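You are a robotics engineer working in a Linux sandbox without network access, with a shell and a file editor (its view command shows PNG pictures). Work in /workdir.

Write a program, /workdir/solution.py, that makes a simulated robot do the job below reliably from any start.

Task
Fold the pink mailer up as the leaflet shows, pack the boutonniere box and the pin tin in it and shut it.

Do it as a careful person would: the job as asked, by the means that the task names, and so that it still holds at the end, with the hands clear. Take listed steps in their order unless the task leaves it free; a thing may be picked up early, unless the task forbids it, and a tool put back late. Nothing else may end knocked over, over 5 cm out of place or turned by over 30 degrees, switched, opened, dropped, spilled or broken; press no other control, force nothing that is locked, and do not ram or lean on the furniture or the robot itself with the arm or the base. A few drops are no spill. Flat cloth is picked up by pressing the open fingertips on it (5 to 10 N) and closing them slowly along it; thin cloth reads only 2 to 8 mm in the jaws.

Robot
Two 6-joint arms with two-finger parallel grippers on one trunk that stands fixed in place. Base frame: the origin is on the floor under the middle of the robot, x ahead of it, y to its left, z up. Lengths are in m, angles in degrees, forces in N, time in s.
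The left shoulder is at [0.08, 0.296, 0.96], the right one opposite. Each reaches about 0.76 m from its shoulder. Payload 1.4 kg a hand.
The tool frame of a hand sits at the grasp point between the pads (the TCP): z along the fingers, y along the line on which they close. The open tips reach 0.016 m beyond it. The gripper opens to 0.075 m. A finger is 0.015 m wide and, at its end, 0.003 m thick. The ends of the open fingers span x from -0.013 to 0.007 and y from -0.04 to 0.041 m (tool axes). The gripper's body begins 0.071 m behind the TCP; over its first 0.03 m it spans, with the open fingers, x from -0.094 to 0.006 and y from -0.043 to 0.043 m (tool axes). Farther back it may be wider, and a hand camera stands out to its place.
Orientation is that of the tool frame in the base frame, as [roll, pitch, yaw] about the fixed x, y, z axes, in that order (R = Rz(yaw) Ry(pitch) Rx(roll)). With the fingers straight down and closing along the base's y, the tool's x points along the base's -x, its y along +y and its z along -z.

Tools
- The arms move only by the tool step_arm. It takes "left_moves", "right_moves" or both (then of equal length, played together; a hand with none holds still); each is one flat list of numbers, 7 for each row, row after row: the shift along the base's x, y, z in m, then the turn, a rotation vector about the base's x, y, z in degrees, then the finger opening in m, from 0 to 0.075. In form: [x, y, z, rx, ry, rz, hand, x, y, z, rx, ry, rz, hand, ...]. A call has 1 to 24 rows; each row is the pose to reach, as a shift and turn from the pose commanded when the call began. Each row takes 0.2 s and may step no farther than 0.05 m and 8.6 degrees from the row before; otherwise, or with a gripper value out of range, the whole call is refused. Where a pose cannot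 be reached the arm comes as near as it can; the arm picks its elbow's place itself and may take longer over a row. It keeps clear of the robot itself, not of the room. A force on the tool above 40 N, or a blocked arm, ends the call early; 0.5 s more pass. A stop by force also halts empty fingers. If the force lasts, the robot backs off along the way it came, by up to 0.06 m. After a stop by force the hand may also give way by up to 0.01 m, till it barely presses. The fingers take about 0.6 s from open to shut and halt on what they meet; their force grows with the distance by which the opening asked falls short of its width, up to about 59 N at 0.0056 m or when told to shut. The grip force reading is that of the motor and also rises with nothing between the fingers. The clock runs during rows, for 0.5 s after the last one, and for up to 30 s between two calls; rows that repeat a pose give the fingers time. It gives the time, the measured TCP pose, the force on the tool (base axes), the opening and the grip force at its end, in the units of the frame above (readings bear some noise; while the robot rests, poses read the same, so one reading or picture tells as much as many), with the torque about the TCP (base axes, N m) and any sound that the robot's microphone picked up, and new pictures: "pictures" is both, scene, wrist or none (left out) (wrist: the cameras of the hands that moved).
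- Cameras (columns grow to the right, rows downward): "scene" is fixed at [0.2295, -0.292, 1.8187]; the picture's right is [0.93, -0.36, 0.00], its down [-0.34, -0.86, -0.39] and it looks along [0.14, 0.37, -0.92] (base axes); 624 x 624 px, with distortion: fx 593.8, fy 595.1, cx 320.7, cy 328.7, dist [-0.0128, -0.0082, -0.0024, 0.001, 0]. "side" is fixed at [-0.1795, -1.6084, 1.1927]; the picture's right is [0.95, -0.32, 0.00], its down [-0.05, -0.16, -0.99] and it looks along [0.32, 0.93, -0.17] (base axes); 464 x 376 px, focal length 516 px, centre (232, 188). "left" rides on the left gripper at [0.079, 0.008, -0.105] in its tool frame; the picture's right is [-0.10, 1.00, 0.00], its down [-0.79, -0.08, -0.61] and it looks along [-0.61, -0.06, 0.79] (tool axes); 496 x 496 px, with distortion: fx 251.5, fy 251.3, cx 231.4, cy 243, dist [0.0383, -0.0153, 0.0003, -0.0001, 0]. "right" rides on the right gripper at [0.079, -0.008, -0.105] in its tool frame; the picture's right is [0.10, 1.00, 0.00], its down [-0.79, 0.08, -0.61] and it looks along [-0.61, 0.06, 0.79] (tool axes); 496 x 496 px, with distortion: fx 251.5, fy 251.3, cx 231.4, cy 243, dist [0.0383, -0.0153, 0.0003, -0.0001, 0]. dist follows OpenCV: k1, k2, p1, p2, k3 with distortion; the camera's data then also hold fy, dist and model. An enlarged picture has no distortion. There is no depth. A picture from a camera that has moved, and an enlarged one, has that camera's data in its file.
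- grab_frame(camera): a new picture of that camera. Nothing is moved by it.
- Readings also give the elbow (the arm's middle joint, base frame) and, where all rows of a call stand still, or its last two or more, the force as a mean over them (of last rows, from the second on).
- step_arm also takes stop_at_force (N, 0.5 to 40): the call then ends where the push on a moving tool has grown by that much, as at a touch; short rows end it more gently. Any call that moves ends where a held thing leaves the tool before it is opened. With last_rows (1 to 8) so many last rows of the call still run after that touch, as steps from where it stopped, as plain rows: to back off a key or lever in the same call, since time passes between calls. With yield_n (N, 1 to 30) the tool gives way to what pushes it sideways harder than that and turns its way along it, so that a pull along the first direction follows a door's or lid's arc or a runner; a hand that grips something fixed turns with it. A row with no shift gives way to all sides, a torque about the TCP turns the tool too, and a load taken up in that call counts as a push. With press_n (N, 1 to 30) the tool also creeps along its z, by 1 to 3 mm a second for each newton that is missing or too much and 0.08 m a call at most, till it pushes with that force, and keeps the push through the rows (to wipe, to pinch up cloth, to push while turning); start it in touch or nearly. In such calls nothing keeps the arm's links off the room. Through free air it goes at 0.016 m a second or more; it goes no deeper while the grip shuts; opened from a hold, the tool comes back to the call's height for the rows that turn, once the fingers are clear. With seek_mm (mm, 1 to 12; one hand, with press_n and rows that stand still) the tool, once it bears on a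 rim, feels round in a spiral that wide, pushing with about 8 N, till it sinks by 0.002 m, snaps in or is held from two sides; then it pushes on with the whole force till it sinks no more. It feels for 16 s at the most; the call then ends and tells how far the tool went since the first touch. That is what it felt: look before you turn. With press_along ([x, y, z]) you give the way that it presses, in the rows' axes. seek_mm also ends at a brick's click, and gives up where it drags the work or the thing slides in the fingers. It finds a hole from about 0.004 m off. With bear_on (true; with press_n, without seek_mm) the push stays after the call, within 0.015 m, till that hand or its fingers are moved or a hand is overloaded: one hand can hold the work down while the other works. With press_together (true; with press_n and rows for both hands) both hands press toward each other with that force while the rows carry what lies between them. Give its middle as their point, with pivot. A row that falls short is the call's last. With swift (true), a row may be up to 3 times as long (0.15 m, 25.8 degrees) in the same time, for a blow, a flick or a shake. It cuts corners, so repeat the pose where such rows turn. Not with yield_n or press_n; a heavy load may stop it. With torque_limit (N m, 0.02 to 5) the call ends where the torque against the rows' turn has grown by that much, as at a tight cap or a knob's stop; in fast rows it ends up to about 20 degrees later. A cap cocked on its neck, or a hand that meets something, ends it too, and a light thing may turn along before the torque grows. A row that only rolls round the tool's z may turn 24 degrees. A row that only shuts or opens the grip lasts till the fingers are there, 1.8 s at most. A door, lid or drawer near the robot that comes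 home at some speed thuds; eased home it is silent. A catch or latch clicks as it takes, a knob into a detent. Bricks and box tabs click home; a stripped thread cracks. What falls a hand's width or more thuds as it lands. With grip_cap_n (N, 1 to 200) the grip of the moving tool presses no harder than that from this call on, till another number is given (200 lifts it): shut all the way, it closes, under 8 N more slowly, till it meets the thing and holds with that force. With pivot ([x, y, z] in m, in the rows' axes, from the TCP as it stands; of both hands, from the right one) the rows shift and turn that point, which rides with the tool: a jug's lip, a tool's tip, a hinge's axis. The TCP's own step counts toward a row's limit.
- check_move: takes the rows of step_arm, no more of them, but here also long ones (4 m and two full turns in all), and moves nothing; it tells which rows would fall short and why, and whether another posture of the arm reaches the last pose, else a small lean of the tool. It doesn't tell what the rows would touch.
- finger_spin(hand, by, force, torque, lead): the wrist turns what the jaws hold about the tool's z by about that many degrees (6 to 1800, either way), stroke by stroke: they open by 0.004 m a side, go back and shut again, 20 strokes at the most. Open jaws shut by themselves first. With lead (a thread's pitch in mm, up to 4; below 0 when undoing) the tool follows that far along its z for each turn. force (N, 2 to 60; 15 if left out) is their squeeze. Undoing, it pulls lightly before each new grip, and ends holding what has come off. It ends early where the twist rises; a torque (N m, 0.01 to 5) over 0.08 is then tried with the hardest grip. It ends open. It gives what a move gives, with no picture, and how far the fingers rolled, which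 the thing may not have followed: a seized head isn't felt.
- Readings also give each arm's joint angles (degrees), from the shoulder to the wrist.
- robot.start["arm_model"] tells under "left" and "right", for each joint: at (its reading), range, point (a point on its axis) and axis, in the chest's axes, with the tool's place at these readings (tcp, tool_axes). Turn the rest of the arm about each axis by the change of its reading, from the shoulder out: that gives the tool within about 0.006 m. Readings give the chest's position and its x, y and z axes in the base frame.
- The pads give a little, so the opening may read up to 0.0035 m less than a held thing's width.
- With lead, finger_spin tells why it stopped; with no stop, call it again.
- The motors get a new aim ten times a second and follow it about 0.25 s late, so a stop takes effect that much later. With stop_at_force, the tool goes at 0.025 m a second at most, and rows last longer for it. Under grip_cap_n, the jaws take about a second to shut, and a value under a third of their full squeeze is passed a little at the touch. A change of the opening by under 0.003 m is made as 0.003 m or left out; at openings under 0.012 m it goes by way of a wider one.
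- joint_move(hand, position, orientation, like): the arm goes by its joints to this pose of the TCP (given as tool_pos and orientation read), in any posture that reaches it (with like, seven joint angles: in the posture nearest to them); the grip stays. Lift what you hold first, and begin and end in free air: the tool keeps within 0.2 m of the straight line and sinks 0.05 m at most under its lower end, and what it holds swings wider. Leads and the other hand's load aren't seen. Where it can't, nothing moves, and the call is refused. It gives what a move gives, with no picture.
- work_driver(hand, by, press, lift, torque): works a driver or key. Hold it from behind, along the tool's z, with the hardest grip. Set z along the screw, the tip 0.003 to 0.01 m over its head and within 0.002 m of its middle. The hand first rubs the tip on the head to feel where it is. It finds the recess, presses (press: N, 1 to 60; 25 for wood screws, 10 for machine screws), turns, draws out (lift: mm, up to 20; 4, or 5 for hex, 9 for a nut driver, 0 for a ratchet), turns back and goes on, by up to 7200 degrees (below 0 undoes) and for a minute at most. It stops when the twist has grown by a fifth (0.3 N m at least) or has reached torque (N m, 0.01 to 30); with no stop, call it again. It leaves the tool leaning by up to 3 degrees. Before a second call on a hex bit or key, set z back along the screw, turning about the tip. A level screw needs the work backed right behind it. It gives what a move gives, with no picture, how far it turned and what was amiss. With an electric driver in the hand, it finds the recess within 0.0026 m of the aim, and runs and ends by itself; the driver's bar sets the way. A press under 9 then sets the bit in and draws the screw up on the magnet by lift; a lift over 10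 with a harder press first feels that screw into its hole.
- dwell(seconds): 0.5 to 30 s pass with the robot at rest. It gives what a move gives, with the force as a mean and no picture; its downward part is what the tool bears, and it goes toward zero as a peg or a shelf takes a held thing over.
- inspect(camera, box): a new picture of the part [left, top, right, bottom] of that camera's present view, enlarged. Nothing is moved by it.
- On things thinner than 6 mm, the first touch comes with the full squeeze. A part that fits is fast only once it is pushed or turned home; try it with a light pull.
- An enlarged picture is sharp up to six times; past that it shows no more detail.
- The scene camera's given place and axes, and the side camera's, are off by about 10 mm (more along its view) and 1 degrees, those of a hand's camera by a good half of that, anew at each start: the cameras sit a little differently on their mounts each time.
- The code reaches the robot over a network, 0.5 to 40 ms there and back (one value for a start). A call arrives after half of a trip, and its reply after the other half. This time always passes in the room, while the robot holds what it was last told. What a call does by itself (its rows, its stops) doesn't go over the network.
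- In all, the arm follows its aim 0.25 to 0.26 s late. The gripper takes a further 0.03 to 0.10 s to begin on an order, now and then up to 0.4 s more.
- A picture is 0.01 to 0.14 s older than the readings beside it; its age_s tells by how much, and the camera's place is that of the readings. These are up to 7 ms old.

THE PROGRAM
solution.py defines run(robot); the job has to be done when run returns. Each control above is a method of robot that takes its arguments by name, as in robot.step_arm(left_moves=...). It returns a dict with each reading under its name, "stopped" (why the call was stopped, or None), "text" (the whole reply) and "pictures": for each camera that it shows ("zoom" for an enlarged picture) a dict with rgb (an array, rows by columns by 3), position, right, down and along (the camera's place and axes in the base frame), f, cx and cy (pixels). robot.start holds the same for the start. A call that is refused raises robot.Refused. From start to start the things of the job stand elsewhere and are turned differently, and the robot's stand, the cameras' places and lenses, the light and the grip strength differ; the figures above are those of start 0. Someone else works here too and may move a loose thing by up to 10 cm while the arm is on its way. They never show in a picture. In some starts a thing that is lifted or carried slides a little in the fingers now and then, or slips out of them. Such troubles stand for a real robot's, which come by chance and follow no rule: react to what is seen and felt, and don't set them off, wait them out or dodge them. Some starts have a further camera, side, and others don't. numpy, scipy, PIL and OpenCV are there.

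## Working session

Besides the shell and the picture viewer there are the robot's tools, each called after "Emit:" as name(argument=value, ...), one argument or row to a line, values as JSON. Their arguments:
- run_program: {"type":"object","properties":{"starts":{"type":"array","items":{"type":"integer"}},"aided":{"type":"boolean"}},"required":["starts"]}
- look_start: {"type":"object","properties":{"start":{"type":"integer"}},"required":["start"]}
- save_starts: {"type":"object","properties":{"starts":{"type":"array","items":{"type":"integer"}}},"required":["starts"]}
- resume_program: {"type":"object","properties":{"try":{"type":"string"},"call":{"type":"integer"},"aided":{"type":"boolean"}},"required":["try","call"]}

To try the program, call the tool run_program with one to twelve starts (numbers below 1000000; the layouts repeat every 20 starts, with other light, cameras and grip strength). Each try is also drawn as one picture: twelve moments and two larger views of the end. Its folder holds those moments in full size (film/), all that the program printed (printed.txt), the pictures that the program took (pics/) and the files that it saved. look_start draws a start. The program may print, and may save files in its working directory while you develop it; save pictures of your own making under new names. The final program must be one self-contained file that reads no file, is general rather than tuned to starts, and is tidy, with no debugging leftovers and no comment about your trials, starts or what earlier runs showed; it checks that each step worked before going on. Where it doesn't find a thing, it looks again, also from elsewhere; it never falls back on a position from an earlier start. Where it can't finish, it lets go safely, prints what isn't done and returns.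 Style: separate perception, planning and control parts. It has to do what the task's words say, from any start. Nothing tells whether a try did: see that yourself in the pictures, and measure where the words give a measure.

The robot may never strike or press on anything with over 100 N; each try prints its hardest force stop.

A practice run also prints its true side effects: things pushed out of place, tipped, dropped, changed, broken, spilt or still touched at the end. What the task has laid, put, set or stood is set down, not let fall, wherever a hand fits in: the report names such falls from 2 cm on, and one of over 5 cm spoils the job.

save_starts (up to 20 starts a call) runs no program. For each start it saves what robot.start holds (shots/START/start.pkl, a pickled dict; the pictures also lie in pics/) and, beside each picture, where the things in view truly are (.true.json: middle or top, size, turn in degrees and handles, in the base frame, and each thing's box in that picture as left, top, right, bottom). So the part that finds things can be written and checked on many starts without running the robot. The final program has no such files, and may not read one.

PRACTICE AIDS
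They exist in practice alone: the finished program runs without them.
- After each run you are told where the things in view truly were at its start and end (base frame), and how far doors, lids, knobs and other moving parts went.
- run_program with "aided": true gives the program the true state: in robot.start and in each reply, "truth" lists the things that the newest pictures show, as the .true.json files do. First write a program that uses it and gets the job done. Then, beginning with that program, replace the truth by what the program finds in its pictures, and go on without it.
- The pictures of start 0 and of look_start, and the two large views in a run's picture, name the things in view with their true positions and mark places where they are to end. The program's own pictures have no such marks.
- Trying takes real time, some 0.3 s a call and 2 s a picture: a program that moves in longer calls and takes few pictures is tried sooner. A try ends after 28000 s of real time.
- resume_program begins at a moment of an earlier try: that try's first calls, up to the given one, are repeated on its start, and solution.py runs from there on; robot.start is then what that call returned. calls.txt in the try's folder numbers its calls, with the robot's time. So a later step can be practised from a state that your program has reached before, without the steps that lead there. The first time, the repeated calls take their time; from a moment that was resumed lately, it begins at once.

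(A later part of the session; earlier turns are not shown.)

```bash
cd /workdir && cat src/d_control.py && sed -n 1,330p src/e_job.py
```

```text
from c_plan import *

# ======================================================================================
# Control
# ======================================================================================


class Blocked(Mishap):
    """An arm was stopped by force or could not go where it was sent."""


def between(a, b, step, turn):
    """Rows from one (TCP, axes, opening) to another, none longer than step and turn."""
    spin = rotvec(b[1] @ a[1].T)
    count = int(max(norm(b[0] - a[0]) / step, norm(spin) / turn)) + 1
    return [(a[0] + (b[0] - a[0]) * u, rotation(spin * u) @ a[1], a[2] + (b[2] - a[2]) * u)
            for u in np.arange(1, count + 1) / count]


def apart(a, b):
    return norm(a[0] - b[0]) + norm(rotvec(a[1] @ b[1].T))


class Arms:
    """Moves the true fingertips, by way of the belief about how the arms misread them."""

    def __init__(self, robot, belief):
        self.robot, self.belief, self.reply, self.heard = robot, belief, robot.start, ""
        self.sent = {hand: (*read_arm(self.reply, hand)[1:], min(OPEN, self.width(hand))) for hand in SIDE}
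        self.trail = {hand: [self.sent[hand]] for hand in SIDE}

    # ---- readings

    def width(self, hand):
        return self.reply[hand + "_width"] * 1000

    def upward_force(self, hand):
        return self.reply[hand + "_wrist_force"][2]

    def tip(self, hand, finger=0, frame=None):
        p, R = self.belief.true_tool(hand, *read_arm(self.reply, hand))
        return to_local(self.belief.pose if frame is None else frame, p + R @ [0, finger * self.width(hand) / 2, TIP])

    def here(self, hand):
        """The present pose as an aim."""
        R = self.belief.true_tool(hand, *read_arm(self.reply, hand))[1]
        return Aim(self.tip(hand), rz(-self.belief.pose[2]) @ R, self.sent[hand][2])

    # ---- rows

    def row_for(self, hand, aim, frame=None):
        """What to command so that the fingers truly get there and push with the aim's force."""
        frame = self.belief.pose if frame is None else frame
        chain = self.belief.chains[hand]
        q, p, R = self.belief.command(hand, *aim.tool(frame), read_arm(self.reply, hand)[0])
        if any(aim.force):
            pad = p + R @ [0, aim.finger * aim.width / 2, TIP]
            p, R = chain.shifted(q, chain.give(q, pad, rz(frame[2]) @ aim.force), p, R)
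        return p, rotation(rotvec(R)), aim.width if aim.jaws is None else aim.jaws

    def _numbers(self, hand, rows):
        p0, R0, _ = self.sent[hand]
        return [float(x) for p, R, width in rows
                for x in (*(p - p0) / 1000, *rotvec(R @ R0.T), np.clip(width, 0, OPEN) / 1000)]

    def _record(self, hand, rows):
        """Keep the way that a hand came, with its loops cut out."""
        trail = self.trail[hand]
        for row in rows:
            again = [i for i, old in enumerate(trail) if norm(old[0] - row[0]) < 3 and apart(old, row) < 4]
            trail[again[0] if again else len(trail):] = [row]

    def _call(self, rows, options):
        """One call of the robot. Returns how many of its rows were played, and what ended it early."""
        moves = {hand + "_moves": self._numbers(hand, part) for hand, part in rows.items()}
        self.reply = self.robot.step_arm(**moves, **options)
        self.heard += self.reply.get("heard") or ""
        early = re.search(r"(?:stopped in|can:) row (\d+)", self.reply["text"])
        count = len(next(iter(rows.values())))
        count = min(count, int(early.group(1))) if early else count
        for hand, part in rows.items():
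            self._record(hand, part[:count])
            self.sent[hand] = part[count - 1]
            if early or self.reply["stopped"]:
                self.resync(hand)
        return count, str(self.reply["stopped"] or ("short" if early else ""))

    def play(self, ways, step=40.0, turn=8.0, picture=False, **options):
        """Play each hand's rows together. A row that falls short is left out."""
        rows = {hand: [row for a, b in zip([self.sent[hand], *way], way) for row in between(a, b, step, turn)]
                for hand, way in ways.items()}
        count = max(map(len, rows.values()))
        rows = {hand: part + part[-1:] * (count - len(part)) for hand, part in rows.items()}
        done, mishaps = 0, 0
        while done < count:
            shot = {"pictures": "wrist"} if picture and done + 24 >= count else {}
            played, why = self._call({hand: part[done:done + 24] for hand, part in rows.items()}, options | shot)
            done += played
            if not why:
                continue
            mishaps += 1
            off = max(apart(self.sent[hand], part[done - 1]) for hand, part in rows.items())
            if "force" in why or "block" in why or mishaps > 6 or off > 60:
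                raise Blocked(why)
            if done < count or "left the tool" in why:
                done = min(done, count - 1)
                leads = {hand: between(self.sent[hand], part[done], 45, 8) for hand, part in rows.items()}
                lead = max(map(len, leads.values()))
                rows = {hand: leads[hand] + [part[done]] * (lead - len(leads[hand])) + part[done + 1:]
                        for hand, part in rows.items()}
                done, count = 0, lead + count - done - 1

    def can_reach(self, hand, aims, frame):
        rows = [self.row_for(hand, aim, frame) for aim in aims]
        try:
            return "fall short" not in self.robot.check_move(**{hand + "_moves": self._numbers(hand, rows)})["text"]
        except self.robot.Refused:
            return False

    # ---- motions

    def resync(self, hand):
        """Count further moves from where the arm has got to, which takes out its lag."""
        self.sent[hand] = (*read_arm(self.reply, hand)[1:], self.sent[hand][2])

    def move(self, hand, aims, frame=None, **options):
        self.play({hand: [self.row_for(hand, aim, frame) for aim in aims]}, **options)

    def wait(self, seconds):
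        self.reply = self.robot.dwell(seconds=seconds)
        self.heard += self.reply.get("heard") or ""

    def jaws(self, hand, width, cap=200):
        """Open or shut the jaws and wait till they stand. Returns the opening."""
        row = (*self.sent[hand][:2], width)
        self.play({hand: [row] * 4}, grip_cap_n=cap)
        for _ in range(4):
            before = self.width(hand)
            if abs(before - width) < 1:
                break
            self.play({hand: [row]})
            if abs(self.width(hand) - before) < 0.25:
                break
        return self.width(hand)

    def settle(self, hand, aim, frame=None):
        """Bring the tip to rest on an aim in free air."""
        self.move(hand, [aim], frame, step=8)
        for _ in range(3):
            if np.abs(aim.tip - self.tip(hand, aim.finger, frame)).max() < 0.8:
                break
            self.resync(hand)
            self.move(hand, [aim], frame, step=8)
        if norm(aim.tip - self.tip(hand, aim.finger, frame)) > 8:
            raise Blocked("something is in the way")

    def aloft(self, hand, aim, height, frame=None):
        """The row for a place above an aim, turned toward an easy posture as far as the wrist needs."""
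        p, R, width = self.row_for(hand, aim.level(max(height, aim.tip[2])), frame)
        spin = rotvec(jaws_along(hand, 20, 25) @ R.T)
        turned = (rotation(spin * u) @ R for u in np.linspace(0, 1, 8))
        return p, next((axes for axes in turned if self.belief.chains[hand].slack(p, axes) > 6), R), width

    def way_over(self, hand, aim, height, frame=None):
        """Rows that reach an aim from above, crossing no lower than height. A wide turn goes the
        way round that the joints allow."""
        now, chain = self.here(hand), self.belief.chains[hand]
        first = self.aloft(hand, now, height) if now.tip[2] < height - 5 else self.sent[hand]
        last, middle = self.aloft(hand, aim, height, frame), []
        if norm(rotvec(last[1] @ first[1].T)) > 110:
            halfway = (chain.inverse(*first[:2])[0] + chain.inverse(*last[:2])[0]) / 2
            middle = [((first[0] + last[0]) / 2, chain.forward(halfway)[1], last[2])]
        return [first, *middle, last, self.row_for(hand, aim, frame)]

    def over(self, hand, aim, height=150.0, frame=None):
        self.play({hand: self.way_over(hand, aim, height, frame)})
        self.resync(hand)

    def touch(self, hand, aim):
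        """Feel down for the surface that is expected at an aim; returns the aim on it."""
        self.settle(hand, aim.plus(0, 0, 9))
        self.move(hand, [aim.plus(0, 0, 5)], step=4)
        free = self.upward_force(hand)
        for drop in np.arange(2.5, -10, -1.5):
            self.move(hand, [aim.plus(0, 0, drop)])
            if self.upward_force(hand) > min(free, 2) + 4.5:
                break
        return aim.level(np.clip(self.tip(hand, aim.finger)[2], aim.tip[2] - 5, aim.tip[2] + 4) - 0.5)

    def follow(self, hand, path, stations, most=32.0, gain=0.85, lead=(0, 0, 0)):
        """Step along a path against the card, leading the soft arm by what it lags."""
        lead = vec(*lead)
        for station in stations:
            aim = path(station)
            self.move(hand, [aim.plus(*lead)], step=8, turn=5)
            lead = lead + gain * (aim.tip - self.tip(hand, aim.finger))
            lead *= min(1, most / (norm(lead) + 1e-9))
        return lead

    def ease_back(self, hand, path, stations, lead):
        """Go back along a path with the card as it springs, letting the lead run out."""
        fading = np.linspace(0.85, -0.4, len(stations)).clip(0)
        self.move(hand, [path(u).plus(*lead * k) for u, k in zip(stations, fading)], step=12)

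    def retreat(self, hand):
        """After a mishap, go back the way that the hand came."""
        way = self.trail[hand][::-1]
        for start in range(0, len(way), 8):
            try:
                self.play({hand: way[start:start + 8]}, step=15, grip_cap_n=200)
            except Blocked:
                continue
        self.resync(hand)
        self.trail[hand] = [self.sent[hand]]
from d_control import *

# ======================================================================================
# The job
# ======================================================================================


class Unfinished(Exception):
    """A step could not be done."""


class Hands:
    """What all steps share: looking, going out and back, holding the card down, trying again."""

    def __init__(self, robot):
        self.belief = Belief({hand: Chain(robot.start, hand) for hand in SIDE})
        self.arms, self.eyes = Arms(robot, self.belief), Eyes(robot, self.belief)
        self.planner, self.holder = None, None

    def angle(self, hinge):
        return self.belief.angles[hinge]

    def about(self, hinge, doubt):
        return self.angle(hinge), self.angle(hinge) - doubt, self.angle(hinge) + doubt

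    def picture(self, camera):
        return self.eyes.whole(camera, self.arms.reply)

    def look(self, *hands, shift=2.5, **doubts):
        return self.eyes.look(self.arms.reply, ["scene", *hands], shift, doubts)

    def glance(self, hand, shift=0.7, **doubts):
        return self.eyes.look(self.arms.reply, [hand], shift, doubts)[0]

    def withdraw(self, *hands):
        """Up, and out to where the hand's camera overlooks the mailer."""
        ways, middle = {}, self.planner.home[1] if self.planner else 0
        for hand in hands:
            station = Aim(vec(380, middle + 225 * SIDE[hand], 175), jaws_along(hand, 35, 10), OPEN)
            ways[hand] = self.arms.way_over(hand, station, 175, WORLD)
        self.arms.play(ways, grip_cap_n=200)
        for hand in hands:
            self.arms.resync(hand)
            self.arms.trail[hand] = [self.arms.sent[hand]]

    def approach(self, hand, aim, height=150.0):
        """Go to an aim near the card and check from there that the card lies as believed."""
        self.arms.over(hand, aim, height)
        self.arms.move(hand, [aim] * 2)
        before = self.belief.pose
        self.glance(hand)
        if norm((self.belief.pose - before) * [1, 1, 3]) > 20:
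            raise Blocked("the mailer has moved")

    @contextmanager
    def holding(self, hand, aim, force, lead_in=25.0, height=150.0):
        """Keep the card from sliding: a shut finger comes in along its axis and presses on it."""
        aim = aim._replace(tip=aim.tip + standoff(aim.axes, UP))
        self.approach(hand, aim.back(lead_in), height)
        self.arms.move(hand, [aim.back(15)], step=12)
        aim = self.arms.touch(hand, aim)
        with self.pressing(hand, aim, force):
            yield
        self.arms.move(hand, [aim.plus(0, 0, 8).back(lead_in)], step=20)
        self.withdraw(hand)

    @contextmanager
    def pressing(self, hand, aim, force):
        force = vec(*force)
        self.arms.move(hand, [aim.pushing(force * k) for k in (0.25, 0.5, 0.75, 1)], step=6)
        self.holder = hand
        yield
        self.holder = None
        self.arms.move(hand, [aim.pushing(force * k) for k in (0.75, 0.5, 0.25, 0)], step=6)
        if not aim.width:
            self.arms.move(hand, [aim.plus(0, 0, 8)], step=5)

    def back_off(self, *hands):
        """After a mishap: the working hand goes back the way it came, then the one that holds."""
        for hand in sorted(hands, key=lambda hand: hand == self.holder):
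            self.arms.retreat(hand)
        if self.holder in hands:
            self.holder = None

    def achieve(self, what, hand, act, check, good, enough=None, tries=3):
        """Act and look till the result is good; after the last try, enough will do."""
        for _ in range(tries):
            if good():
                return
            try:
                act()
            except Blocked:
                self.back_off(hand)
            check()
        if not (enough or good)():
            raise Unfinished(what)

    def bend(self, what, hand, act, hinge, doubt, good, enough, **others):
        """Work a hinge till it rests at an angle that is good, or in the end at least enough."""
        self.achieve(what, hand, act, lambda: self.look(hand, **{hinge: doubt}, **others),
                     lambda: self.angle(hinge) >= good, lambda: self.angle(hinge) >= enough)


class Job(Hands):
    def __init__(self, robot):
        super().__init__(robot)
        self.places, self.first = {}, LEFT

    def steps(self):
        return [
            ("find the mailer", self.survey),
            ("slide the mailer before the robot", self.position),
            ("lift the lid", self.lift_lid),
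            ("loosen the walls from the table", self.loosen_walls),
            ("fold up the back wall", self.back_wall),
            ("fold up the front wall", self.front_wall),
            ("fold in the first two ears", self.first_ears),
            ("fold in the other ears and roll the first side wall", self.first_side),
            ("roll the second side wall", self.second_side),
            ("pack the boutonniere box", lambda: self.pack(BOX)),
            ("pack the pin tin", lambda: self.pack(TIN)),
            ("fold in the lid's wings", self.wings),
            ("tuck in and shut the lid", self.shut),
        ]

    # ---- Looking round

    def stand_aside(self):
        ways = {}
        for hand, s in SIDE.items():
            p, R, _ = self.arms.sent[hand]
            ways[hand] = [(vec(*p[:2], max(p[2], 965)), R, OPEN), (vec(170, 600 * s, 990), rz(60 * s) @ DOWN, OPEN)]
        self.arms.play(ways)

    def come_in(self):
        self.arms.play({hand: [(vec(360, 200 * s, 970), DOWN, OPEN)] for hand, s in SIDE.items()})

    def calibrate(self):
        """Show both hands' cameras the blank from several postures. Returns how well it fitted."""
        views = {hand: [] for hand in SIDE}
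        for x, y, z, jaws, lean in [(360, 140, 130, jaws_across, (0, 0)), (420, 120, 70, jaws_across, (25, 10)),
                                    (400, 160, 90, jaws_across, (5, 45)), (420, 120, 150, jaws_along, (45, 0)),
                                    (360, 140, 70, jaws_along, (25, 25)), (380, 160, 70, jaws_along, (5, 0))]:
            self.arms.play({hand: [(*Aim(vec(x, y * s, z), jaws(hand, *lean)).tool(WORLD), OPEN)] * 2
                            for hand, s in SIDE.items()}, picture=True)
            for hand in SIDE:
                views[hand].append(View(hand, self.arms.reply["pictures"][hand], self.arms.reply))
        for hand in SIDE:
            self.belief.see_fingertips(views[hand])
        shares = [[self.belief.see(view) for view in pair] for pair in zip(*views.values())]
        return np.median(shares, 0).min()

    def survey(self):
        blank = self.belief.clone()
        for _ in range(3):
            self.belief.adopt(blank)
            self.stand_aside()
            scene = self.picture("scene")
            self.belief.expect_pose(vec(400, 0, 0), 50, 20)
            self.belief.expect_pose(self.belief.search(scene, range(-180, 180, 5))[0], 12, 3)
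            share = self.belief.see(scene)
            self.look(shift=0)
            self.come_in()
            if share > 0.4 and self.calibrate() > 0.5:
                break
            self.withdraw(*SIDE)
        else:
            raise Unfinished("the flat mailer is not to be seen")
        self.withdraw(*SIDE)
        self.belief.place(scene)
        covers = [to_world(self.belief.pose, corner_points(name)) for name in NAMES]
        for thing in (BOX, TIN):
            self.places[thing] = find_thing(scene, thing, (450, 60), (320, 480))
            if self.places[thing] is None:
                self.locate(thing)
            covers.append(thing_points(thing, self.places[thing]))
        self.planner = Planner(self.belief, Room(scene, covers))
        self.look(*SIDE)

    def locate(self, thing):
        """Find the box or the tin on the table: as the arms stand, with them aside, then by hand."""
        hand, table = thing.packer, ((450, 60), (320, 480))
        place = find_thing(self.picture("scene"), thing, *table)
        if place is None:
            self.stand_aside()
            place = find_thing(self.picture("scene"), thing, *table)
            self.come_in()
            for x, y in ((400, 300), (500, 300), (400, 150)):
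                if place is None:
                    self.arms.move(hand, [Aim(vec(x, y * SIDE[hand], 230), jaws_across(hand), OPEN)] * 2, WORLD)
                    place = find_thing(self.picture(hand), thing, (x + 40, y * SIDE[hand]), (200, 200))
            self.withdraw(*SIDE)
        if place is None:
            raise Unfinished(f"the {thing.name} is not to be seen")
        self.places[thing] = place

    # ---- Carrying the box and the tin

    def holds(self, thing):
        return abs(self.arms.width(thing.packer) - thing.width) < 5

    def pick(self, thing, backs, obstacles=None):
        """Take a thing from the table and lift it a little. Returns the grasp and its lean back."""
        hand, arms = thing.packer, self.arms
        for _ in range(5):
            place = self.places[thing]
            choices = [choice for choice in self.planner.grasps(thing, place, backs, obstacles)[:5] if choice[0] > -25]
            if self.planner.is_far(thing, place) and not (choices and choices[0][0] > 12):
                self.draw_in(thing)
                continue
            reached = (c for c in choices if arms.can_reach(
                hand, [grasp(thing, place, *c[1:]).plus(0, 0, up) for up in (70, 0)], WORLD))
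            choice = next(reached, choices[0] if choices else None)
            if choice is None:
                raise Unfinished(f"the {thing.name} is out of reach")
            _, yaw, back = choice
            above = grasp(thing, place, yaw, back).plus(0, 0, 55)
            arms.over(hand, above, 175, WORLD)
            arms.move(hand, [above] * 2, WORLD)
            view = self.picture(hand)
            self.belief.see(view)
            seen = find_thing(view, thing, place[:2], (50, 50))
            if seen is not None:
                self.places[thing], turn = seen, wrap(seen[2] - place[2], 180)
                if norm(seen[:2] - place[:2]) > 25 or abs(turn) > 15:
                    continue
                aim = grasp(thing, seen, yaw + turn, back)
                arms.move(hand, [aim.plus(0, 0, 35), aim.plus(0, 0, 6)], WORLD, step=12)
                arms.settle(hand, aim, WORLD)
                arms.jaws(hand, thing.width - 16, 15)
                aim = aim._replace(jaws=thing.width - 16)
                if self.holds(thing):
                    arms.move(hand, [aim.plus(0, 0, 18)], WORLD, step=10)
                if self.holds(thing):
                    return aim, back
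                arms.jaws(hand, OPEN)
            self.withdraw(hand)
            self.locate(thing)
        raise Unfinished(f"the {thing.name} could not be picked up")

    def draw_in(self, thing):
        """Hook two fingertips behind a thing that lies too far out, and draw it nearer."""
        hand, arms = thing.packer, self.arms
        hook, drawn = self.planner.hook(thing, self.places[thing])
        arms.over(hand, hook.plus(0, 0, 40), 90, WORLD)
        arms.settle(hand, hook, WORLD)
        arms.move(hand, [drawn, drawn._replace(tip=(3 * drawn.tip + hook.tip) / 4).plus(0, 0, 45)], WORLD, step=10)
        self.withdraw(hand)
        self.look()
        self.locate(thing)

    def set_down(self, thing, aim, frame=None):
        """Lower a carried thing and let go. Returns whether it was still in the fingers."""
        hand, arms = thing.packer, self.arms
        aim = aim._replace(jaws=thing.width - 16)
        if self.holds(thing):
            arms.resync(hand)
            arms.move(hand, [aim.plus(0, 0, 12)], frame, step=12)
            arms.settle(hand, aim.plus(0, 0, 1), frame)
        held = self.holds(thing)
        arms.jaws(hand, thing.width + 8)
        arms.move(hand, [aim.opened(thing.width + 8).plus(0, 0, 85)], frame, step=12)
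        self.withdraw(hand)
        return held

    def park(self, thing, spot):
        """Move a thing out of the way of the folding, to where it can be packed from."""
        hand = thing.packer
        backs = [back for back in (-25, 0, 20, 35) if self.planner.grasps(thing, spot, [back])[0][0] > 0]
        aim, back = self.pick(thing, backs or [35])
        end = grasp(thing, spot, self.planner.grasps(thing, spot, [back])[0][1], back)._replace(jaws=aim.jaws)
        self.arms.move(hand, [aim.plus(0, 0, 22), end.plus(0, 0, 22)], WORLD, step=20, turn=6)
        self.places[thing] = spot
        if not self.set_down(thing, end, WORLD):
            self.locate(thing)

    def pack(self, thing):
        hand, arms = thing.packer, self.arms
        for _ in range(3):
            self.recentre()
            aim, _ = self.pick(thing, [35], self.planner.standing_card())
            berth = Aim(vec(*thing.berth, CARD + 0.5 + thing.hold), jaws_across(hand, 35), jaws=aim.jaws)
            beside = berth._replace(tip=vec(-8, 225 * SIDE[hand], thing.hold + 25))
            outward = max(0, 225 - SIDE[hand] * to_local(self.belief.pose, aim.tip)[1]) * SIDE[hand]
            way = [arms.row_for(hand, aim.plus(0, y, 25), WORLD) for y in (0, outward)]
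            arms.play({hand: [*way, arms.row_for(hand, beside)]}, 20, 6)
            self.look()
            if self.holds(thing):
                arms.move(hand, [beside.level(berth.tip[2] + 80), berth.plus(-6, 0, 80)], step=20)
                held = self.set_down(thing, berth)
            else:
                held = False
                arms.jaws(hand, OPEN)
                self.withdraw(hand)
            scene = self.look()[0]
            middle = to_world(self.belief.pose, [0, 0, 0])[:2]
            if held or find_thing(scene, thing, middle, (40, 60), CARD) is not None:
                return
            self.locate(thing)
        raise Unfinished(f"the {thing.name} is not in the mailer")

    # ---- Placing the flat blank

    def prise(self, flap, good=17):
        """Bend a flat flap up far enough for a finger to get under it."""
        _, back, hand = self.planner.prise(flap, self.belief.pose, self.belief.angles)
        (path, span), arms, top = prise_path(flap, hand, back), self.arms, 34

        def act():
            self.approach(hand, path(-2.5).plus(0, 0, 35), 60 if arms.here(hand).tip[2] < 100 else 150)
            z = arms.touch(hand, path(-2.5)).tip[2]

            def at(roll, width, jaws, force=20):
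                return path(roll).level(z)._replace(width=width, jaws=jaws, force=(0, 0, -force))

            arms.move(hand, [at(-2.5, OPEN, OPEN, 10), at(-2.5, OPEN, OPEN)])
            arms.move(hand, [at(-2.5, span, span - 8)] * 5, grip_cap_n=10)
            width, roll = arms.width(hand), -2.5
            if width > span - 6:
                arms.move(hand, [at(a, width - a / 25, span - 14) for a in np.linspace(roll, top, 7)[1:]])
                arms.wait(4)
                roll = top
            rolls = np.linspace(roll, min(roll, top - 20), 4)
            arms.move(hand, [at(roll, 70, OPEN)] * 2 + [at(a, OPEN, OPEN, f) for a, f in zip(rolls[1:], (12, 6, 0))],
                      grip_cap_n=200)
            arms.move(hand, [at(rolls[-1], OPEN, OPEN, 0).plus(0, 0, 4)], step=4)
            arms.move(hand, [path(rolls[-1]).plus(0, 0, 30), path(-2.5).plus(0, 0, 55), path(-2.5).plus(0, 0, 55)], step=15)
            arms.resync(hand)

        if self.angle(flap) < good:
```

```bash
cd /workdir && sed -n 330,831p src/e_job.py
```

```text
        if self.angle(flap) < good:
            self.achieve("a flap does not come off the table", hand, act,
                         lambda: self.look(hand, **{flap: (min(self.angle(flap) + 9, 22), 0, 34)}),
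                         lambda: self.angle(flap) >= good, lambda: self.angle(flap) >= 12, tries=4)
            self.withdraw(hand)

    def scoop(self, flap, back):
        """Take a raised side flap by its faces. Returns whether it is in the jaws."""
        hand, arms, s = side_of(flap), self.arms, SIDE[side_of(flap)]

        def at(u, *shift):
            aim = scoop_path(flap, self.angle(flap), back)(u).plus(*shift)
            return aim.riding(PANELS[flap][0], {}, self.belief.angles)

        self.approach(hand, at(0, 0, 28 * s, 25))
        arms.settle(hand, at(0, 0, 28 * s, 1))
        arms.move(hand, [at(u, 0, 0, 0) for u in np.linspace(0, 1, 6)], step=5)
        return 1 < arms.jaws(hand, 0, 25) < 7

    def drag(self, slide):
        """Slide the mailer along the table by a flap."""
        hand, arms, flap = side_of(slide.flap), self.arms, slide.flap
        for _ in range(2 if self.scoop(flap, slide.hold_back) else 0):
            held, start = arms.here(hand), self.belief.pose
            arms.resync(hand)
            arms.play({hand: [arms.row_for(hand, held, pose) for pose in glide(start, slide.goal, 6)]}, 10, 2.5)
            self.belief.expect_pose(slide.goal, 8, 4)
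            self.look(**{flap: (40, 20, 52)})
            if self.lies_at(slide.goal, 6, 2):
                break
        arms.jaws(hand, 8)
        path = scoop_path(flap, 20, slide.hold_back)
        arms.move(hand, [path(u) for u in (0.75, 0.5, 0.25, 0)] + [path(0).plus(0, 35 * SIDE[hand], 3)], step=6)
        self.withdraw(hand)
        self.look(*SIDE, shift=6, **{flap: (24, 0, 40)})

    def lies_at(self, goal, shift, turn):
        return near_pose(self.belief.pose, goal, shift, turn)

    def position(self):
        for _ in range(5):
            self.first = max(SIDE, key=lambda hand: self.angle(hand[0] + "W") + 5 * SIDE[hand])
            slide, moves = self.planner.arrange(self.belief.pose, self.first, self.places)
            for thing, spot in moves.items():
                self.park(thing, spot)
            if slide is None:
                return
            self.prise(slide.flap)
            self.drag(slide)
            scene = self.picture("scene")
            for thing, place in self.places.items():
                seen = find_thing(scene, thing, place[:2], (120, 120))
                self.places[thing] = place if seen is None else seen
        raise Unfinished("the blank does not lie where it can be folded")

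    # ---- Back and front wall

    def swing_lid(self, top, seconds, rest):
        """Push the lid from behind to an angle, hold it there, and let it come back to rest."""
        hand, arms = self.first, self.arms
        path, beside, start = behind_lid(hand, self.angle("B"))
        self.approach(hand, beside.level(max(beside.tip[2], 40)))
        arms.settle(hand, beside)
        arms.move(hand, [path(start)], step=10)
        lead = arms.follow(hand, path, [*np.linspace(start + 12, top, 10), top, top], most=32)
        arms.wait(seconds)
        arms.ease_back(hand, path, np.linspace(top - 9, rest - 22, 9), lead)
        arms.move(hand, [path(rest - 22).plus(0, 135 * SIDE[hand], 0)], step=20)
        self.belief.loosen(lBE=3, rBE=3)
        self.withdraw(hand)

    def lift_lid(self):
        """The lid is lifted by a wing till it stays ajar, then pushed on from behind. That gives
        the back wall its first crease."""
        hand, arms, s = self.first, self.arms, SIDE[self.first]
        wing = hand[0] + "W"

        def lift():
            back, top = self.planner.lift(wing, self.belief.pose)
            if self.scoop(wing, back):
                path = lift_path(arms.here(hand), wing, self.belief.angles)
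                arms.resync(hand)
                lead = arms.follow(hand, path, np.linspace(self.angle("B") + 8, top, 9), most=12)
                arms.wait(8)
                arms.ease_back(hand, path, np.linspace(top - 9, top / 2 - 8, 5), lead)
            arms.jaws(hand, 24)
            arms.move(hand, [arms.here(hand).back(60)], step=8)
            self.withdraw(hand)
            self.belief.loosen(**dict.fromkeys(("L", "K", "lBE", "rBE", OTHER[hand][0] + "W"), 2))

        if self.angle("B") < 18:
            self.prise(wing)
        if self.angle("B") < 40:
            with self.holding(OTHER[hand], Aim(vec(-18, -18 * s, CARD), jaws_along(OTHER[hand], 14, 17)), (0, 0, -20)):
                self.bend("the lid does not stay ajar", hand, lift, "B", (27, 0, 50), 18, 14, **{wing: (32, 0, 56)})
                self.bend("the lid does not stay up", hand, lambda: self.swing_lid(108, 5, 52), "B", (52, 10, 76), 40, 34,
                          **{wing: (32, 0, 56)})

    def bring_out(self, shift, turn):
        """Slide the mailer by a side flap as far out as the leaflet allows, if it is that far off."""
        angles = self.belief.angles
        fingers = [(self.first, behind_lid(self.first, angles["B"])[1])] if angles["B"] < 70 else []
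        goal = self.planner.farthest(self.belief.pose, self.planner.home, angles, fingers)
        goal[0] = max(goal[0], 404)
        for _ in range(3):
            if not self.lies_at(goal, shift, turn):
                self.drag(self.planner.slides(self.belief.pose, goal, angles, ("lI", "rI"))[0][1])

    def loosen_walls(self):
        for flap in ("lI", "rI"):
            self.prise(flap)
        self.bring_out(10, 3)
        self.prise("F")

    def back_wall(self):
        """Card springs back, so each wall is folded far past square and held there a while."""
        hand, s = self.first, SIDE[self.first]
        if self.angle("B") < 85:
            self.bring_out(20, 6)
            with self.holding(OTHER[hand], Aim(vec(0, -146 * s, CARD), jaws_across(OTHER[hand], 15, 36)), (0, 0, -24)):
                self.bend("the back wall does not stay up", hand, lambda: self.swing_lid(151, 25, 86), "B", (88, 40, 104),
                          85, 78, L=(0, -40, 12), lBE=(-14, -26, 2), rBE=(-14, -26, 2))

    def front_wall(self):
        hand, arms, s = self.first, self.arms, SIDE[self.first]

        def act():
            start = self.angle("F")
            path = front_path(hand, start)
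            self.approach(hand, path(start).plus(-18, 0, 25))
            arms.settle(hand, path(start).plus(-18, 0, 1))
            arms.move(hand, [path(start).plus(-2, 0, 0)], step=5)
            lead = arms.follow(hand, path, [*np.arange(start, 60, 6), *np.linspace(max(65, start), 150, 10)])
            arms.wait(20)
            arms.ease_back(hand, path, range(140, 60, -10), lead)
            arms.move(hand, [path(65).plus(-20, 0, 40)], step=10)
            self.withdraw(hand)

        if self.angle("F") < 74:
            self.bring_out(12, 4)
            with self.holding(OTHER[hand], Aim(vec(23, -38 * s, CARD), jaws_along(OTHER[hand], 30, 10)), (0, 0, -26), 60):
                self.bend("the front wall does not stay up", hand, act, "F", (81, 0, 100), 74, 66,
                          lFE=(-18, -36, 6), rFE=(-18, -36, 6))

    @contextmanager
    def front_gripped(self, hand):
        """Hold the front wall by its faces, from above."""
        arms = self.arms
        aim = Aim(on_panel(self.belief.angles, "F", [-97, 30 * SIDE[hand], CARD / 2]), jaws_along(hand, 35), 30)
        self.approach(hand, aim.plus(0, 0, 50))
        arms.settle(hand, aim)
        if not 1 < arms.jaws(hand, 0, 45) < 7:
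            raise Blocked("the front wall was missed")
        arms.resync(hand)
        yield aim._replace(jaws=0)
        arms.jaws(hand, 30)
        arms.move(hand, [arms.here(hand).plus(0, 0, 60)], step=15)
        self.withdraw(hand)

    def recentre(self):
        """Slide the mailer back by its front wall if it has wandered."""
        goal = self.planner.farthest(self.belief.pose, self.planner.home, self.belief.angles)
        for _ in range(2):
            if self.lies_at(goal, 18, 6):
                break
            hand, front = LEFT if self.belief.pose[1] > goal[1] + 40 else RIGHT, self.angle("F")
            with self.front_gripped(hand) as aim:
                way = glide(self.belief.pose, goal, 4)
                self.arms.play({hand: [self.arms.row_for(hand, aim.plus(0, 0, 2), pose) for pose in way]}, 10, 3)
                self.belief.expect_pose(goal, 8, 4)
            self.look(*SIDE, **{} if "F" in self.eyes.fixed else {"F": (front + 3, front - 10, 100)})

    # ---- Ears and side walls

    def base_held(self, hand):
        return self.holding(hand, Aim(vec(-7, 42 * SIDE[hand], CARD), jaws_across(hand, 29, 10)), (0, 0, -22), 100)

    def ear(self, hand, wall):
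        arms, s, ear = self.arms, SIDE[hand], hand[0] + wall + "E"

        def act():
            path, start = ear_path(hand, wall, self.belief.angles), self.angle(ear)
            entry = path(start).plus(14 if wall == "B" else -14, 0, 0)
            self.approach(hand, entry.plus(-10, 45 * s, 0) if wall == "B" else entry.plus(0, 0, 30))
            arms.move(hand, [entry], step=10)
            lead = arms.follow(hand, path, [start, *np.linspace(start + 10, 157, 13)])
            arms.wait(10)
            arms.ease_back(hand, path, range(147, 70, -10), lead)
            arms.move(hand, [path(72).back(20).plus(0, 0, 60)], step=12)
            self.withdraw(hand)

        now = self.angle(wall)
        self.bend("an ear does not stay in", hand, act, ear, (92, -30, 120), 72, 55, **{wall: (now - 3, now - 18, 96)})

    def first_ears(self):
        self.recentre()
        if min(self.angle(self.first[0] + ear) for ear in ("FE", "BE")) < 72:
            with self.base_held(OTHER[self.first]):
                for wall in "FB":
                    self.ear(self.first, wall)

    def square_walls(self, hand):
        """Bring back and front wall upright, for a side wall closes only over square ears."""
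        arms, s = self.arms, SIDE[hand]

        def pull_back():
            axes = jaws_along(hand, 38, 12)

            def at(wall, lid):
                return Aim(on_panel({"B": wall, "L": lid}, "K", [276, 50 * s, 0]), axes, 50, -near_finger(axes))

            wall, lid = self.angle("B"), self.angle("L")
            arms.move(hand, [at(90, 0)._replace(tip=vec(0, 200 * s, 280))])
            arms.over(hand, at(wall, lid).plus(16, 0, 0), 280)
            arms.move(hand, [at(min(wall + 3, 88), lid), at(88, lid + 2), at(91, lid + 10)], step=5)
            arms.wait(3)
            arms.move(hand, [at(86, lid)], step=3)
            arms.move(hand, [at(86, lid).plus(0, 0, 45)], step=10)
            arms.move(hand, [at(90, 0)._replace(tip=vec(-30, 200 * s, 260))])
            self.withdraw(hand)

        def push_front():
            def at(a):
                axes = jaws_along(hand, 28, 28)
                return Aim(on_panel({"F": a}, "F", [-108, 60 * s, 0]) + standoff(axes, outside({"F": a}, "F")), axes)

            entry = at(self.angle("F")).plus(-12, 0, 0)
            self.approach(hand, entry)
            arms.move(hand, [at(90).plus(10, -4 * s, 4)], step=4)
            arms.wait(3)
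            arms.move(hand, [entry], step=3)
            self.withdraw(hand)

        self.bend("the back wall leans out", hand, pull_back, "B", (90, 66, 102), 86, 80)
        self.bend("the front wall leans out", hand, push_front, "F", (91, 66, 104), 86, 80)

    def side_wall(self, hand):
        """Three passes: stand the outer wall up, crease its top, roll the inner wall into its slots."""
        arms, s = self.arms, SIDE[hand]
        outer, top, inner = (hand[0] + k for k in "OTI")

        def folds():
            return [self.angle(k) for k in (outer, top, inner)]

        def stand_up():
            path = wall_path(hand, raise_stages(self.angle(inner)))
            self.approach(hand, path(0).plus(0, 18 * s, 22))
            arms.settle(hand, path(0).plus(0, 18 * s, 2))
            arms.move(hand, [path(0).plus(0, 0, 1)], step=5)
            lead = arms.follow(hand, path, np.arange(0.5, 4.1, 0.5))
            arms.wait(3)
            arms.ease_back(hand, path, (3.5, 3, 2.5, 2, 1.6), lead)
            arms.move(hand, [path(1.6).plus(0, 25 * s, 0)] * 2)

        def crease():
            path = wall_path(hand, crease_stages(*folds()))
            self.near(hand, path(0).plus(0, 20 * s, 0))
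            arms.settle(hand, path(0))
            lead = arms.follow(hand, path, np.arange(1, 7.1, 0.5), most=24)
            arms.wait(5)
            arms.move(hand, [path(7).plus(*lead * k) for k in (0.8, 0.6)], step=5)
            arms.ease_back(hand, path, np.arange(7.5, 12.1, 0.5), lead * 0.6)
            arms.move(hand, [path(12).plus(0, 20 * s, 20)] * 2)

        def roll():
            path = wall_path(hand, roll_stages(*folds()))
            self.near(hand, path(0).back(35))
            arms.settle(hand, path(0))
            arms.follow(hand, path, np.arange(1, 8.1, 0.5), most=12)
            astride = Aim(vec(-12, 84.8 * s, path(8).tip[2]), path(8).axes, 18)
            self.latch(hand, astride)
            astride = arms.here(hand).opened(min(OPEN, max(26, arms.width(hand) + 8)))
            arms.jaws(hand, astride.width)
            arms.resync(hand)
            arms.move(hand, [astride, astride.plus(0, 0, 70)], step=15)
            self.withdraw(hand)

        def check_roll():
            if "click" in arms.heard:
                self.belief.expect(top, 80, 3)
                self.look(hand, **{outer: (90, 80, 94), inner: (99, 85, 110)})
            else:
                self.belief.expect(top, 45, 8)
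                self.look(hand, **{outer: (52, 20, 94), inner: (65, 0, 134)})

        def latched():
            return self.angle(outer) > 83 and self.angle(top) + self.angle(inner) > 166

        def check_crease():
            self.belief.expect(top, 40, 5)
            self.look(hand, **{outer: (42, 10, 70), inner: (30, -30, 60)})
            self.belief.loosen(**{top: 20, inner: 20})
            self.look(hand, shift=0)

        self.belief.loosen(**{top: 2})
        self.bend("a side wall does not stand up", hand, stand_up, outer, (46, 0, 70), 30, 22,
                  **{inner: (self.angle(inner) + 7, 0, 50)})
        self.achieve("the top of a side wall is not creased", hand, crease, check_crease,
                     lambda: self.angle(top) > 36, lambda: self.angle(top) + self.angle(inner) > 52, tries=2)
        self.achieve("a side wall's tabs do not hold", hand, roll, check_roll, latched)
        square = {outer: 90, "F": 90, "B": 89.5, hand[0] + "FE": 90, hand[0] + "BE": 90}
        for hinge, angle in (square | {top: 80, inner: 99}).items():
            self.belief.expect(hinge, angle, 0.7)
            self.eyes.fixed.add(hinge)

    def near(self, hand, aim):
        """Go to an aim beside the mailer: straight if the hand is there already, else from above."""
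        if norm(self.arms.tip(hand) - aim.tip) > 110:
            self.approach(hand, aim)
        self.arms.move(hand, [aim], step=15)
        self.arms.resync(hand)

    def latch(self, hand, astride):
        """Pinch the two walls together, then draw the inner one down till its tabs click."""
        arms = self.arms
        arms.heard = ""
        for _ in range(4):
            arms.move(hand, [astride], step=6)
            if arms.jaws(hand, 2, 9) > 24:
                break
            if arms.width(hand) > 10.8:
                arms.jaws(hand, 2, 35)
                arms.jaws(hand, 15)
                arms.jaws(hand, 2, 9)
            pinch = arms.here(hand)
            arms.resync(hand)
            for force in (6, 12, 18, 24, 30):
                done = "click" in arms.heard
                arms.move(hand, [pinch.pushing((0, 0, -force))], step=4)
                if done:
                    break
            arms.move(hand, [pinch], step=5)
            arms.jaws(hand, 18)
            if "click" in arms.heard:
                break

    def top_held(self, hand):
        """Pressing on a side wall's top also seats its tabs."""
        s = SIDE[hand]
        return self.holding(hand, Aim(vec(-5, 85 * s, 68), jaws_across(hand, 5, 28)), (0, -6 * s, -29), 35)

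    def first_side(self):
        hand = OTHER[self.first]
        self.recentre()
        if hand[0] + "O" not in self.eyes.fixed:
            with self.base_held(self.first):
                for wall in "FB":
                    self.ear(hand, wall)
                if self.angle(hand[0] + "O") < 20:
                    self.square_walls(hand)
                self.side_wall(hand)

    def second_side(self):
        hand, arms, wing = self.first, self.arms, self.first[0] + "W"

        def flatten_wing():
            path = unwing_path(hand, self.belief.angles)
            self.approach(hand, path(0).plus(-15, 0, 0).back(30))
            arms.move(hand, [path(0).plus(-15, 0, 0)])
            lead = arms.follow(hand, path, np.linspace(0, 1, 6), most=22)
            arms.wait(5)
            arms.ease_back(hand, path, (0.8, 0.6, 0.4, 0.2), lead)
            arms.move(hand, [path(0.2).back(60)], step=10)
            self.withdraw(hand)

        self.recentre()
        if hand[0] + "O" not in self.eyes.fixed:
            with self.base_held(OTHER[hand]):
                self.achieve("a wing stands in the side wall's way", hand, flatten_wing,
                             lambda: self.look(hand, L=self.about("L", 12), **{wing: (-4, -24, 34)}),
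                             lambda: self.angle(wing) < 4, lambda: self.angle(wing) < 10)
                self.side_wall(hand)

    # ---- The lid

    def wings(self):
        arms = self.arms
        self.recentre()
        for hand, s in SIDE.items():
            wing = hand[0] + "W"

            def act():
                path, start = wing_path(hand, self.belief.angles), self.angle(wing)
                self.approach(hand, path(start).plus(16, 45 * s, 20), 170)
                arms.move(hand, [path(start).plus(16, 0, 0)], step=12)
                arms.settle(hand, path(start).plus(4, 0, 0))
                lead = arms.follow(hand, path, np.linspace(start + 8, 157, 15), most=16)
                arms.wait(10)
                arms.ease_back(hand, path, range(147, 70, -10), lead)
                arms.move(hand, [path(72).plus(0, 50 * s, 20)], step=12)
                self.withdraw(hand)

            if self.angle(wing) < 87:
                with self.front_gripped(OTHER[hand]) as aim, \
                        self.pressing(OTHER[hand], aim, (0, 4.5 * s, -14)):
                    self.bend("a wing does not stay in", hand, act, wing, (92, -14, 116), 87, 80, L=self.about("L", 12))

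    def shut(self):
        hand, arms = LEFT, self.arms

        def crease_tuck():
            grip = tuck_grip(hand, self.angle("L"), self.angle("K")).opened(50)
            arms.move(hand, [grip.back(70).plus(0, 60, 0), grip.back(70)])
            arms.resync(hand)
            arms.move(hand, [grip.back(70)] * 2)
            self.glance(hand)
            lid, tuck = self.angle("L"), self.angle("K")
            arms.settle(hand, tuck_grip(hand, lid, tuck).opened(50))
            if 1 < arms.jaws(hand, 0, 30) < 7:
                arms.move(hand, [tuck_grip(hand, lid - 12 * u, tuck + (92 - tuck) * u) for u in np.linspace(0, 1, 14)[1:]])
                arms.wait(10)
                arms.move(hand, [tuck_grip(hand, lid - 12 * u, 55 + 37 * u) for u in np.linspace(1, 0, 7)[1:]])
                tuck = 55
            arms.jaws(hand, 40)
            arms.move(hand, [tuck_grip(hand, lid, tuck).opened(40).back(70)] * 2, step=15)
            arms.resync(hand)

        def swing():
            path = shut_path(hand, self.angle("L"), self.angle("K"))
            arms.move(hand, [path(0).plus(0, 0, 55)])
            arms.resync(hand)
            arms.move(hand, [path(0).plus(0, 0, 20)], step=15)
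            arms.settle(hand, path(0).plus(0, 0, 4))
            lead = arms.follow(hand, path, np.arange(0, 10.1, 0.5), most=14, gain=0.6)
            path = lid_home_path(hand, path(10).width)
            arms.follow(hand, path, (72, 74, 76, 78, 82, 86, 89, 90), most=8, gain=0.5, lead=lead / 2)
            arms.wait(2)
            arms.move(hand, [path(90).pushing((0, 0, 0)).plus(0, 0, up) for up in (4, 20, 100)], step=10)
            self.withdraw(hand)

        def press():
            def at(a):
                return Aim(on_panel({"B": 90.5, "L": a}, "L", [215, 0, -2]), jaws_across(hand, 15, 15))

            start = self.angle("L")
            self.approach(hand, at(start).plus(0, 0, 30))
            for a, force in zip(np.linspace(min(start + 5, 90), 90, 5), (2, 4, 6, 9, 12)):
                arms.move(hand, [at(a).pushing((0, 0, -force))], step=4)
            arms.wait(8)
            arms.move(hand, [at(90).plus(0, 0, 5)], step=5)
            self.withdraw(hand)

        def check_swing():
            self.belief.expect("K", 90, 8)
            self.look(hand, L=(88, 0, 94))
            if self.angle("L") < 70:
                self.look(hand, K=(70, 30, 120))

        self.recentre()
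        with self.top_held(hand):
            arms.wait(1)
        with self.top_held(OTHER[hand]):
            self.bend("the tuck is not creased", hand, crease_tuck, "K", (53, -6, 76), 44, 36, L=self.about("L", 14))
            self.achieve("the tuck is not inside the front wall", hand, swing, check_swing, lambda: self.angle("L") > 70)
            self.achieve("the lid is not quite shut", hand, press, check_swing, lambda: self.angle("L") > 87.5,
                         lambda: self.angle("L") > 84)
        arms.wait(5)
        self.look(*SIDE, L=(90, 40, 94))
        if self.angle("L") < 84:
            raise Blocked("the lid has sprung up")

    # ---- All of it

    def find_again(self):
        """Look with every hinge in doubt that is not latched; if that fails, with the arms aside."""
        doubts = {k: (a, a - 30, min(a + 20, 120)) for k, a in self.belief.angles.items()
                  if k not in self.eyes.fixed and k[1:] != "T" and abs(a) > 4}
        try:
            self.look(*SIDE, shift=8, **doubts)
        except Lost:
            self.stand_aside()
            try:
                self.look(shift=8, **doubts)
            finally:
                self.come_in()
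                self.withdraw(*SIDE)

    def do(self, step):
        """Run a step; after a mishap, back off, look, and take the step up again."""
        reason = None
        for _ in range(4):
            try:
                if reason and self.planner:
                    self.find_again()
                return step()
            except Mishap as why:
                reason = why
                self.back_off(*SIDE)
        raise Unfinished(reason)


def run(robot):
    job = Job(robot)
    steps = job.steps()
    for index, (_, step) in enumerate(steps):
        try:
            job.do(step)
        except (Unfinished, robot.Refused) as why:
            job.back_off(*SIDE)
            print(f"Stopped: {why}. Not done:", "; ".join(name for name, _ in steps[index:]))
            return
    print("The mailer is folded, packed and shut.")
```

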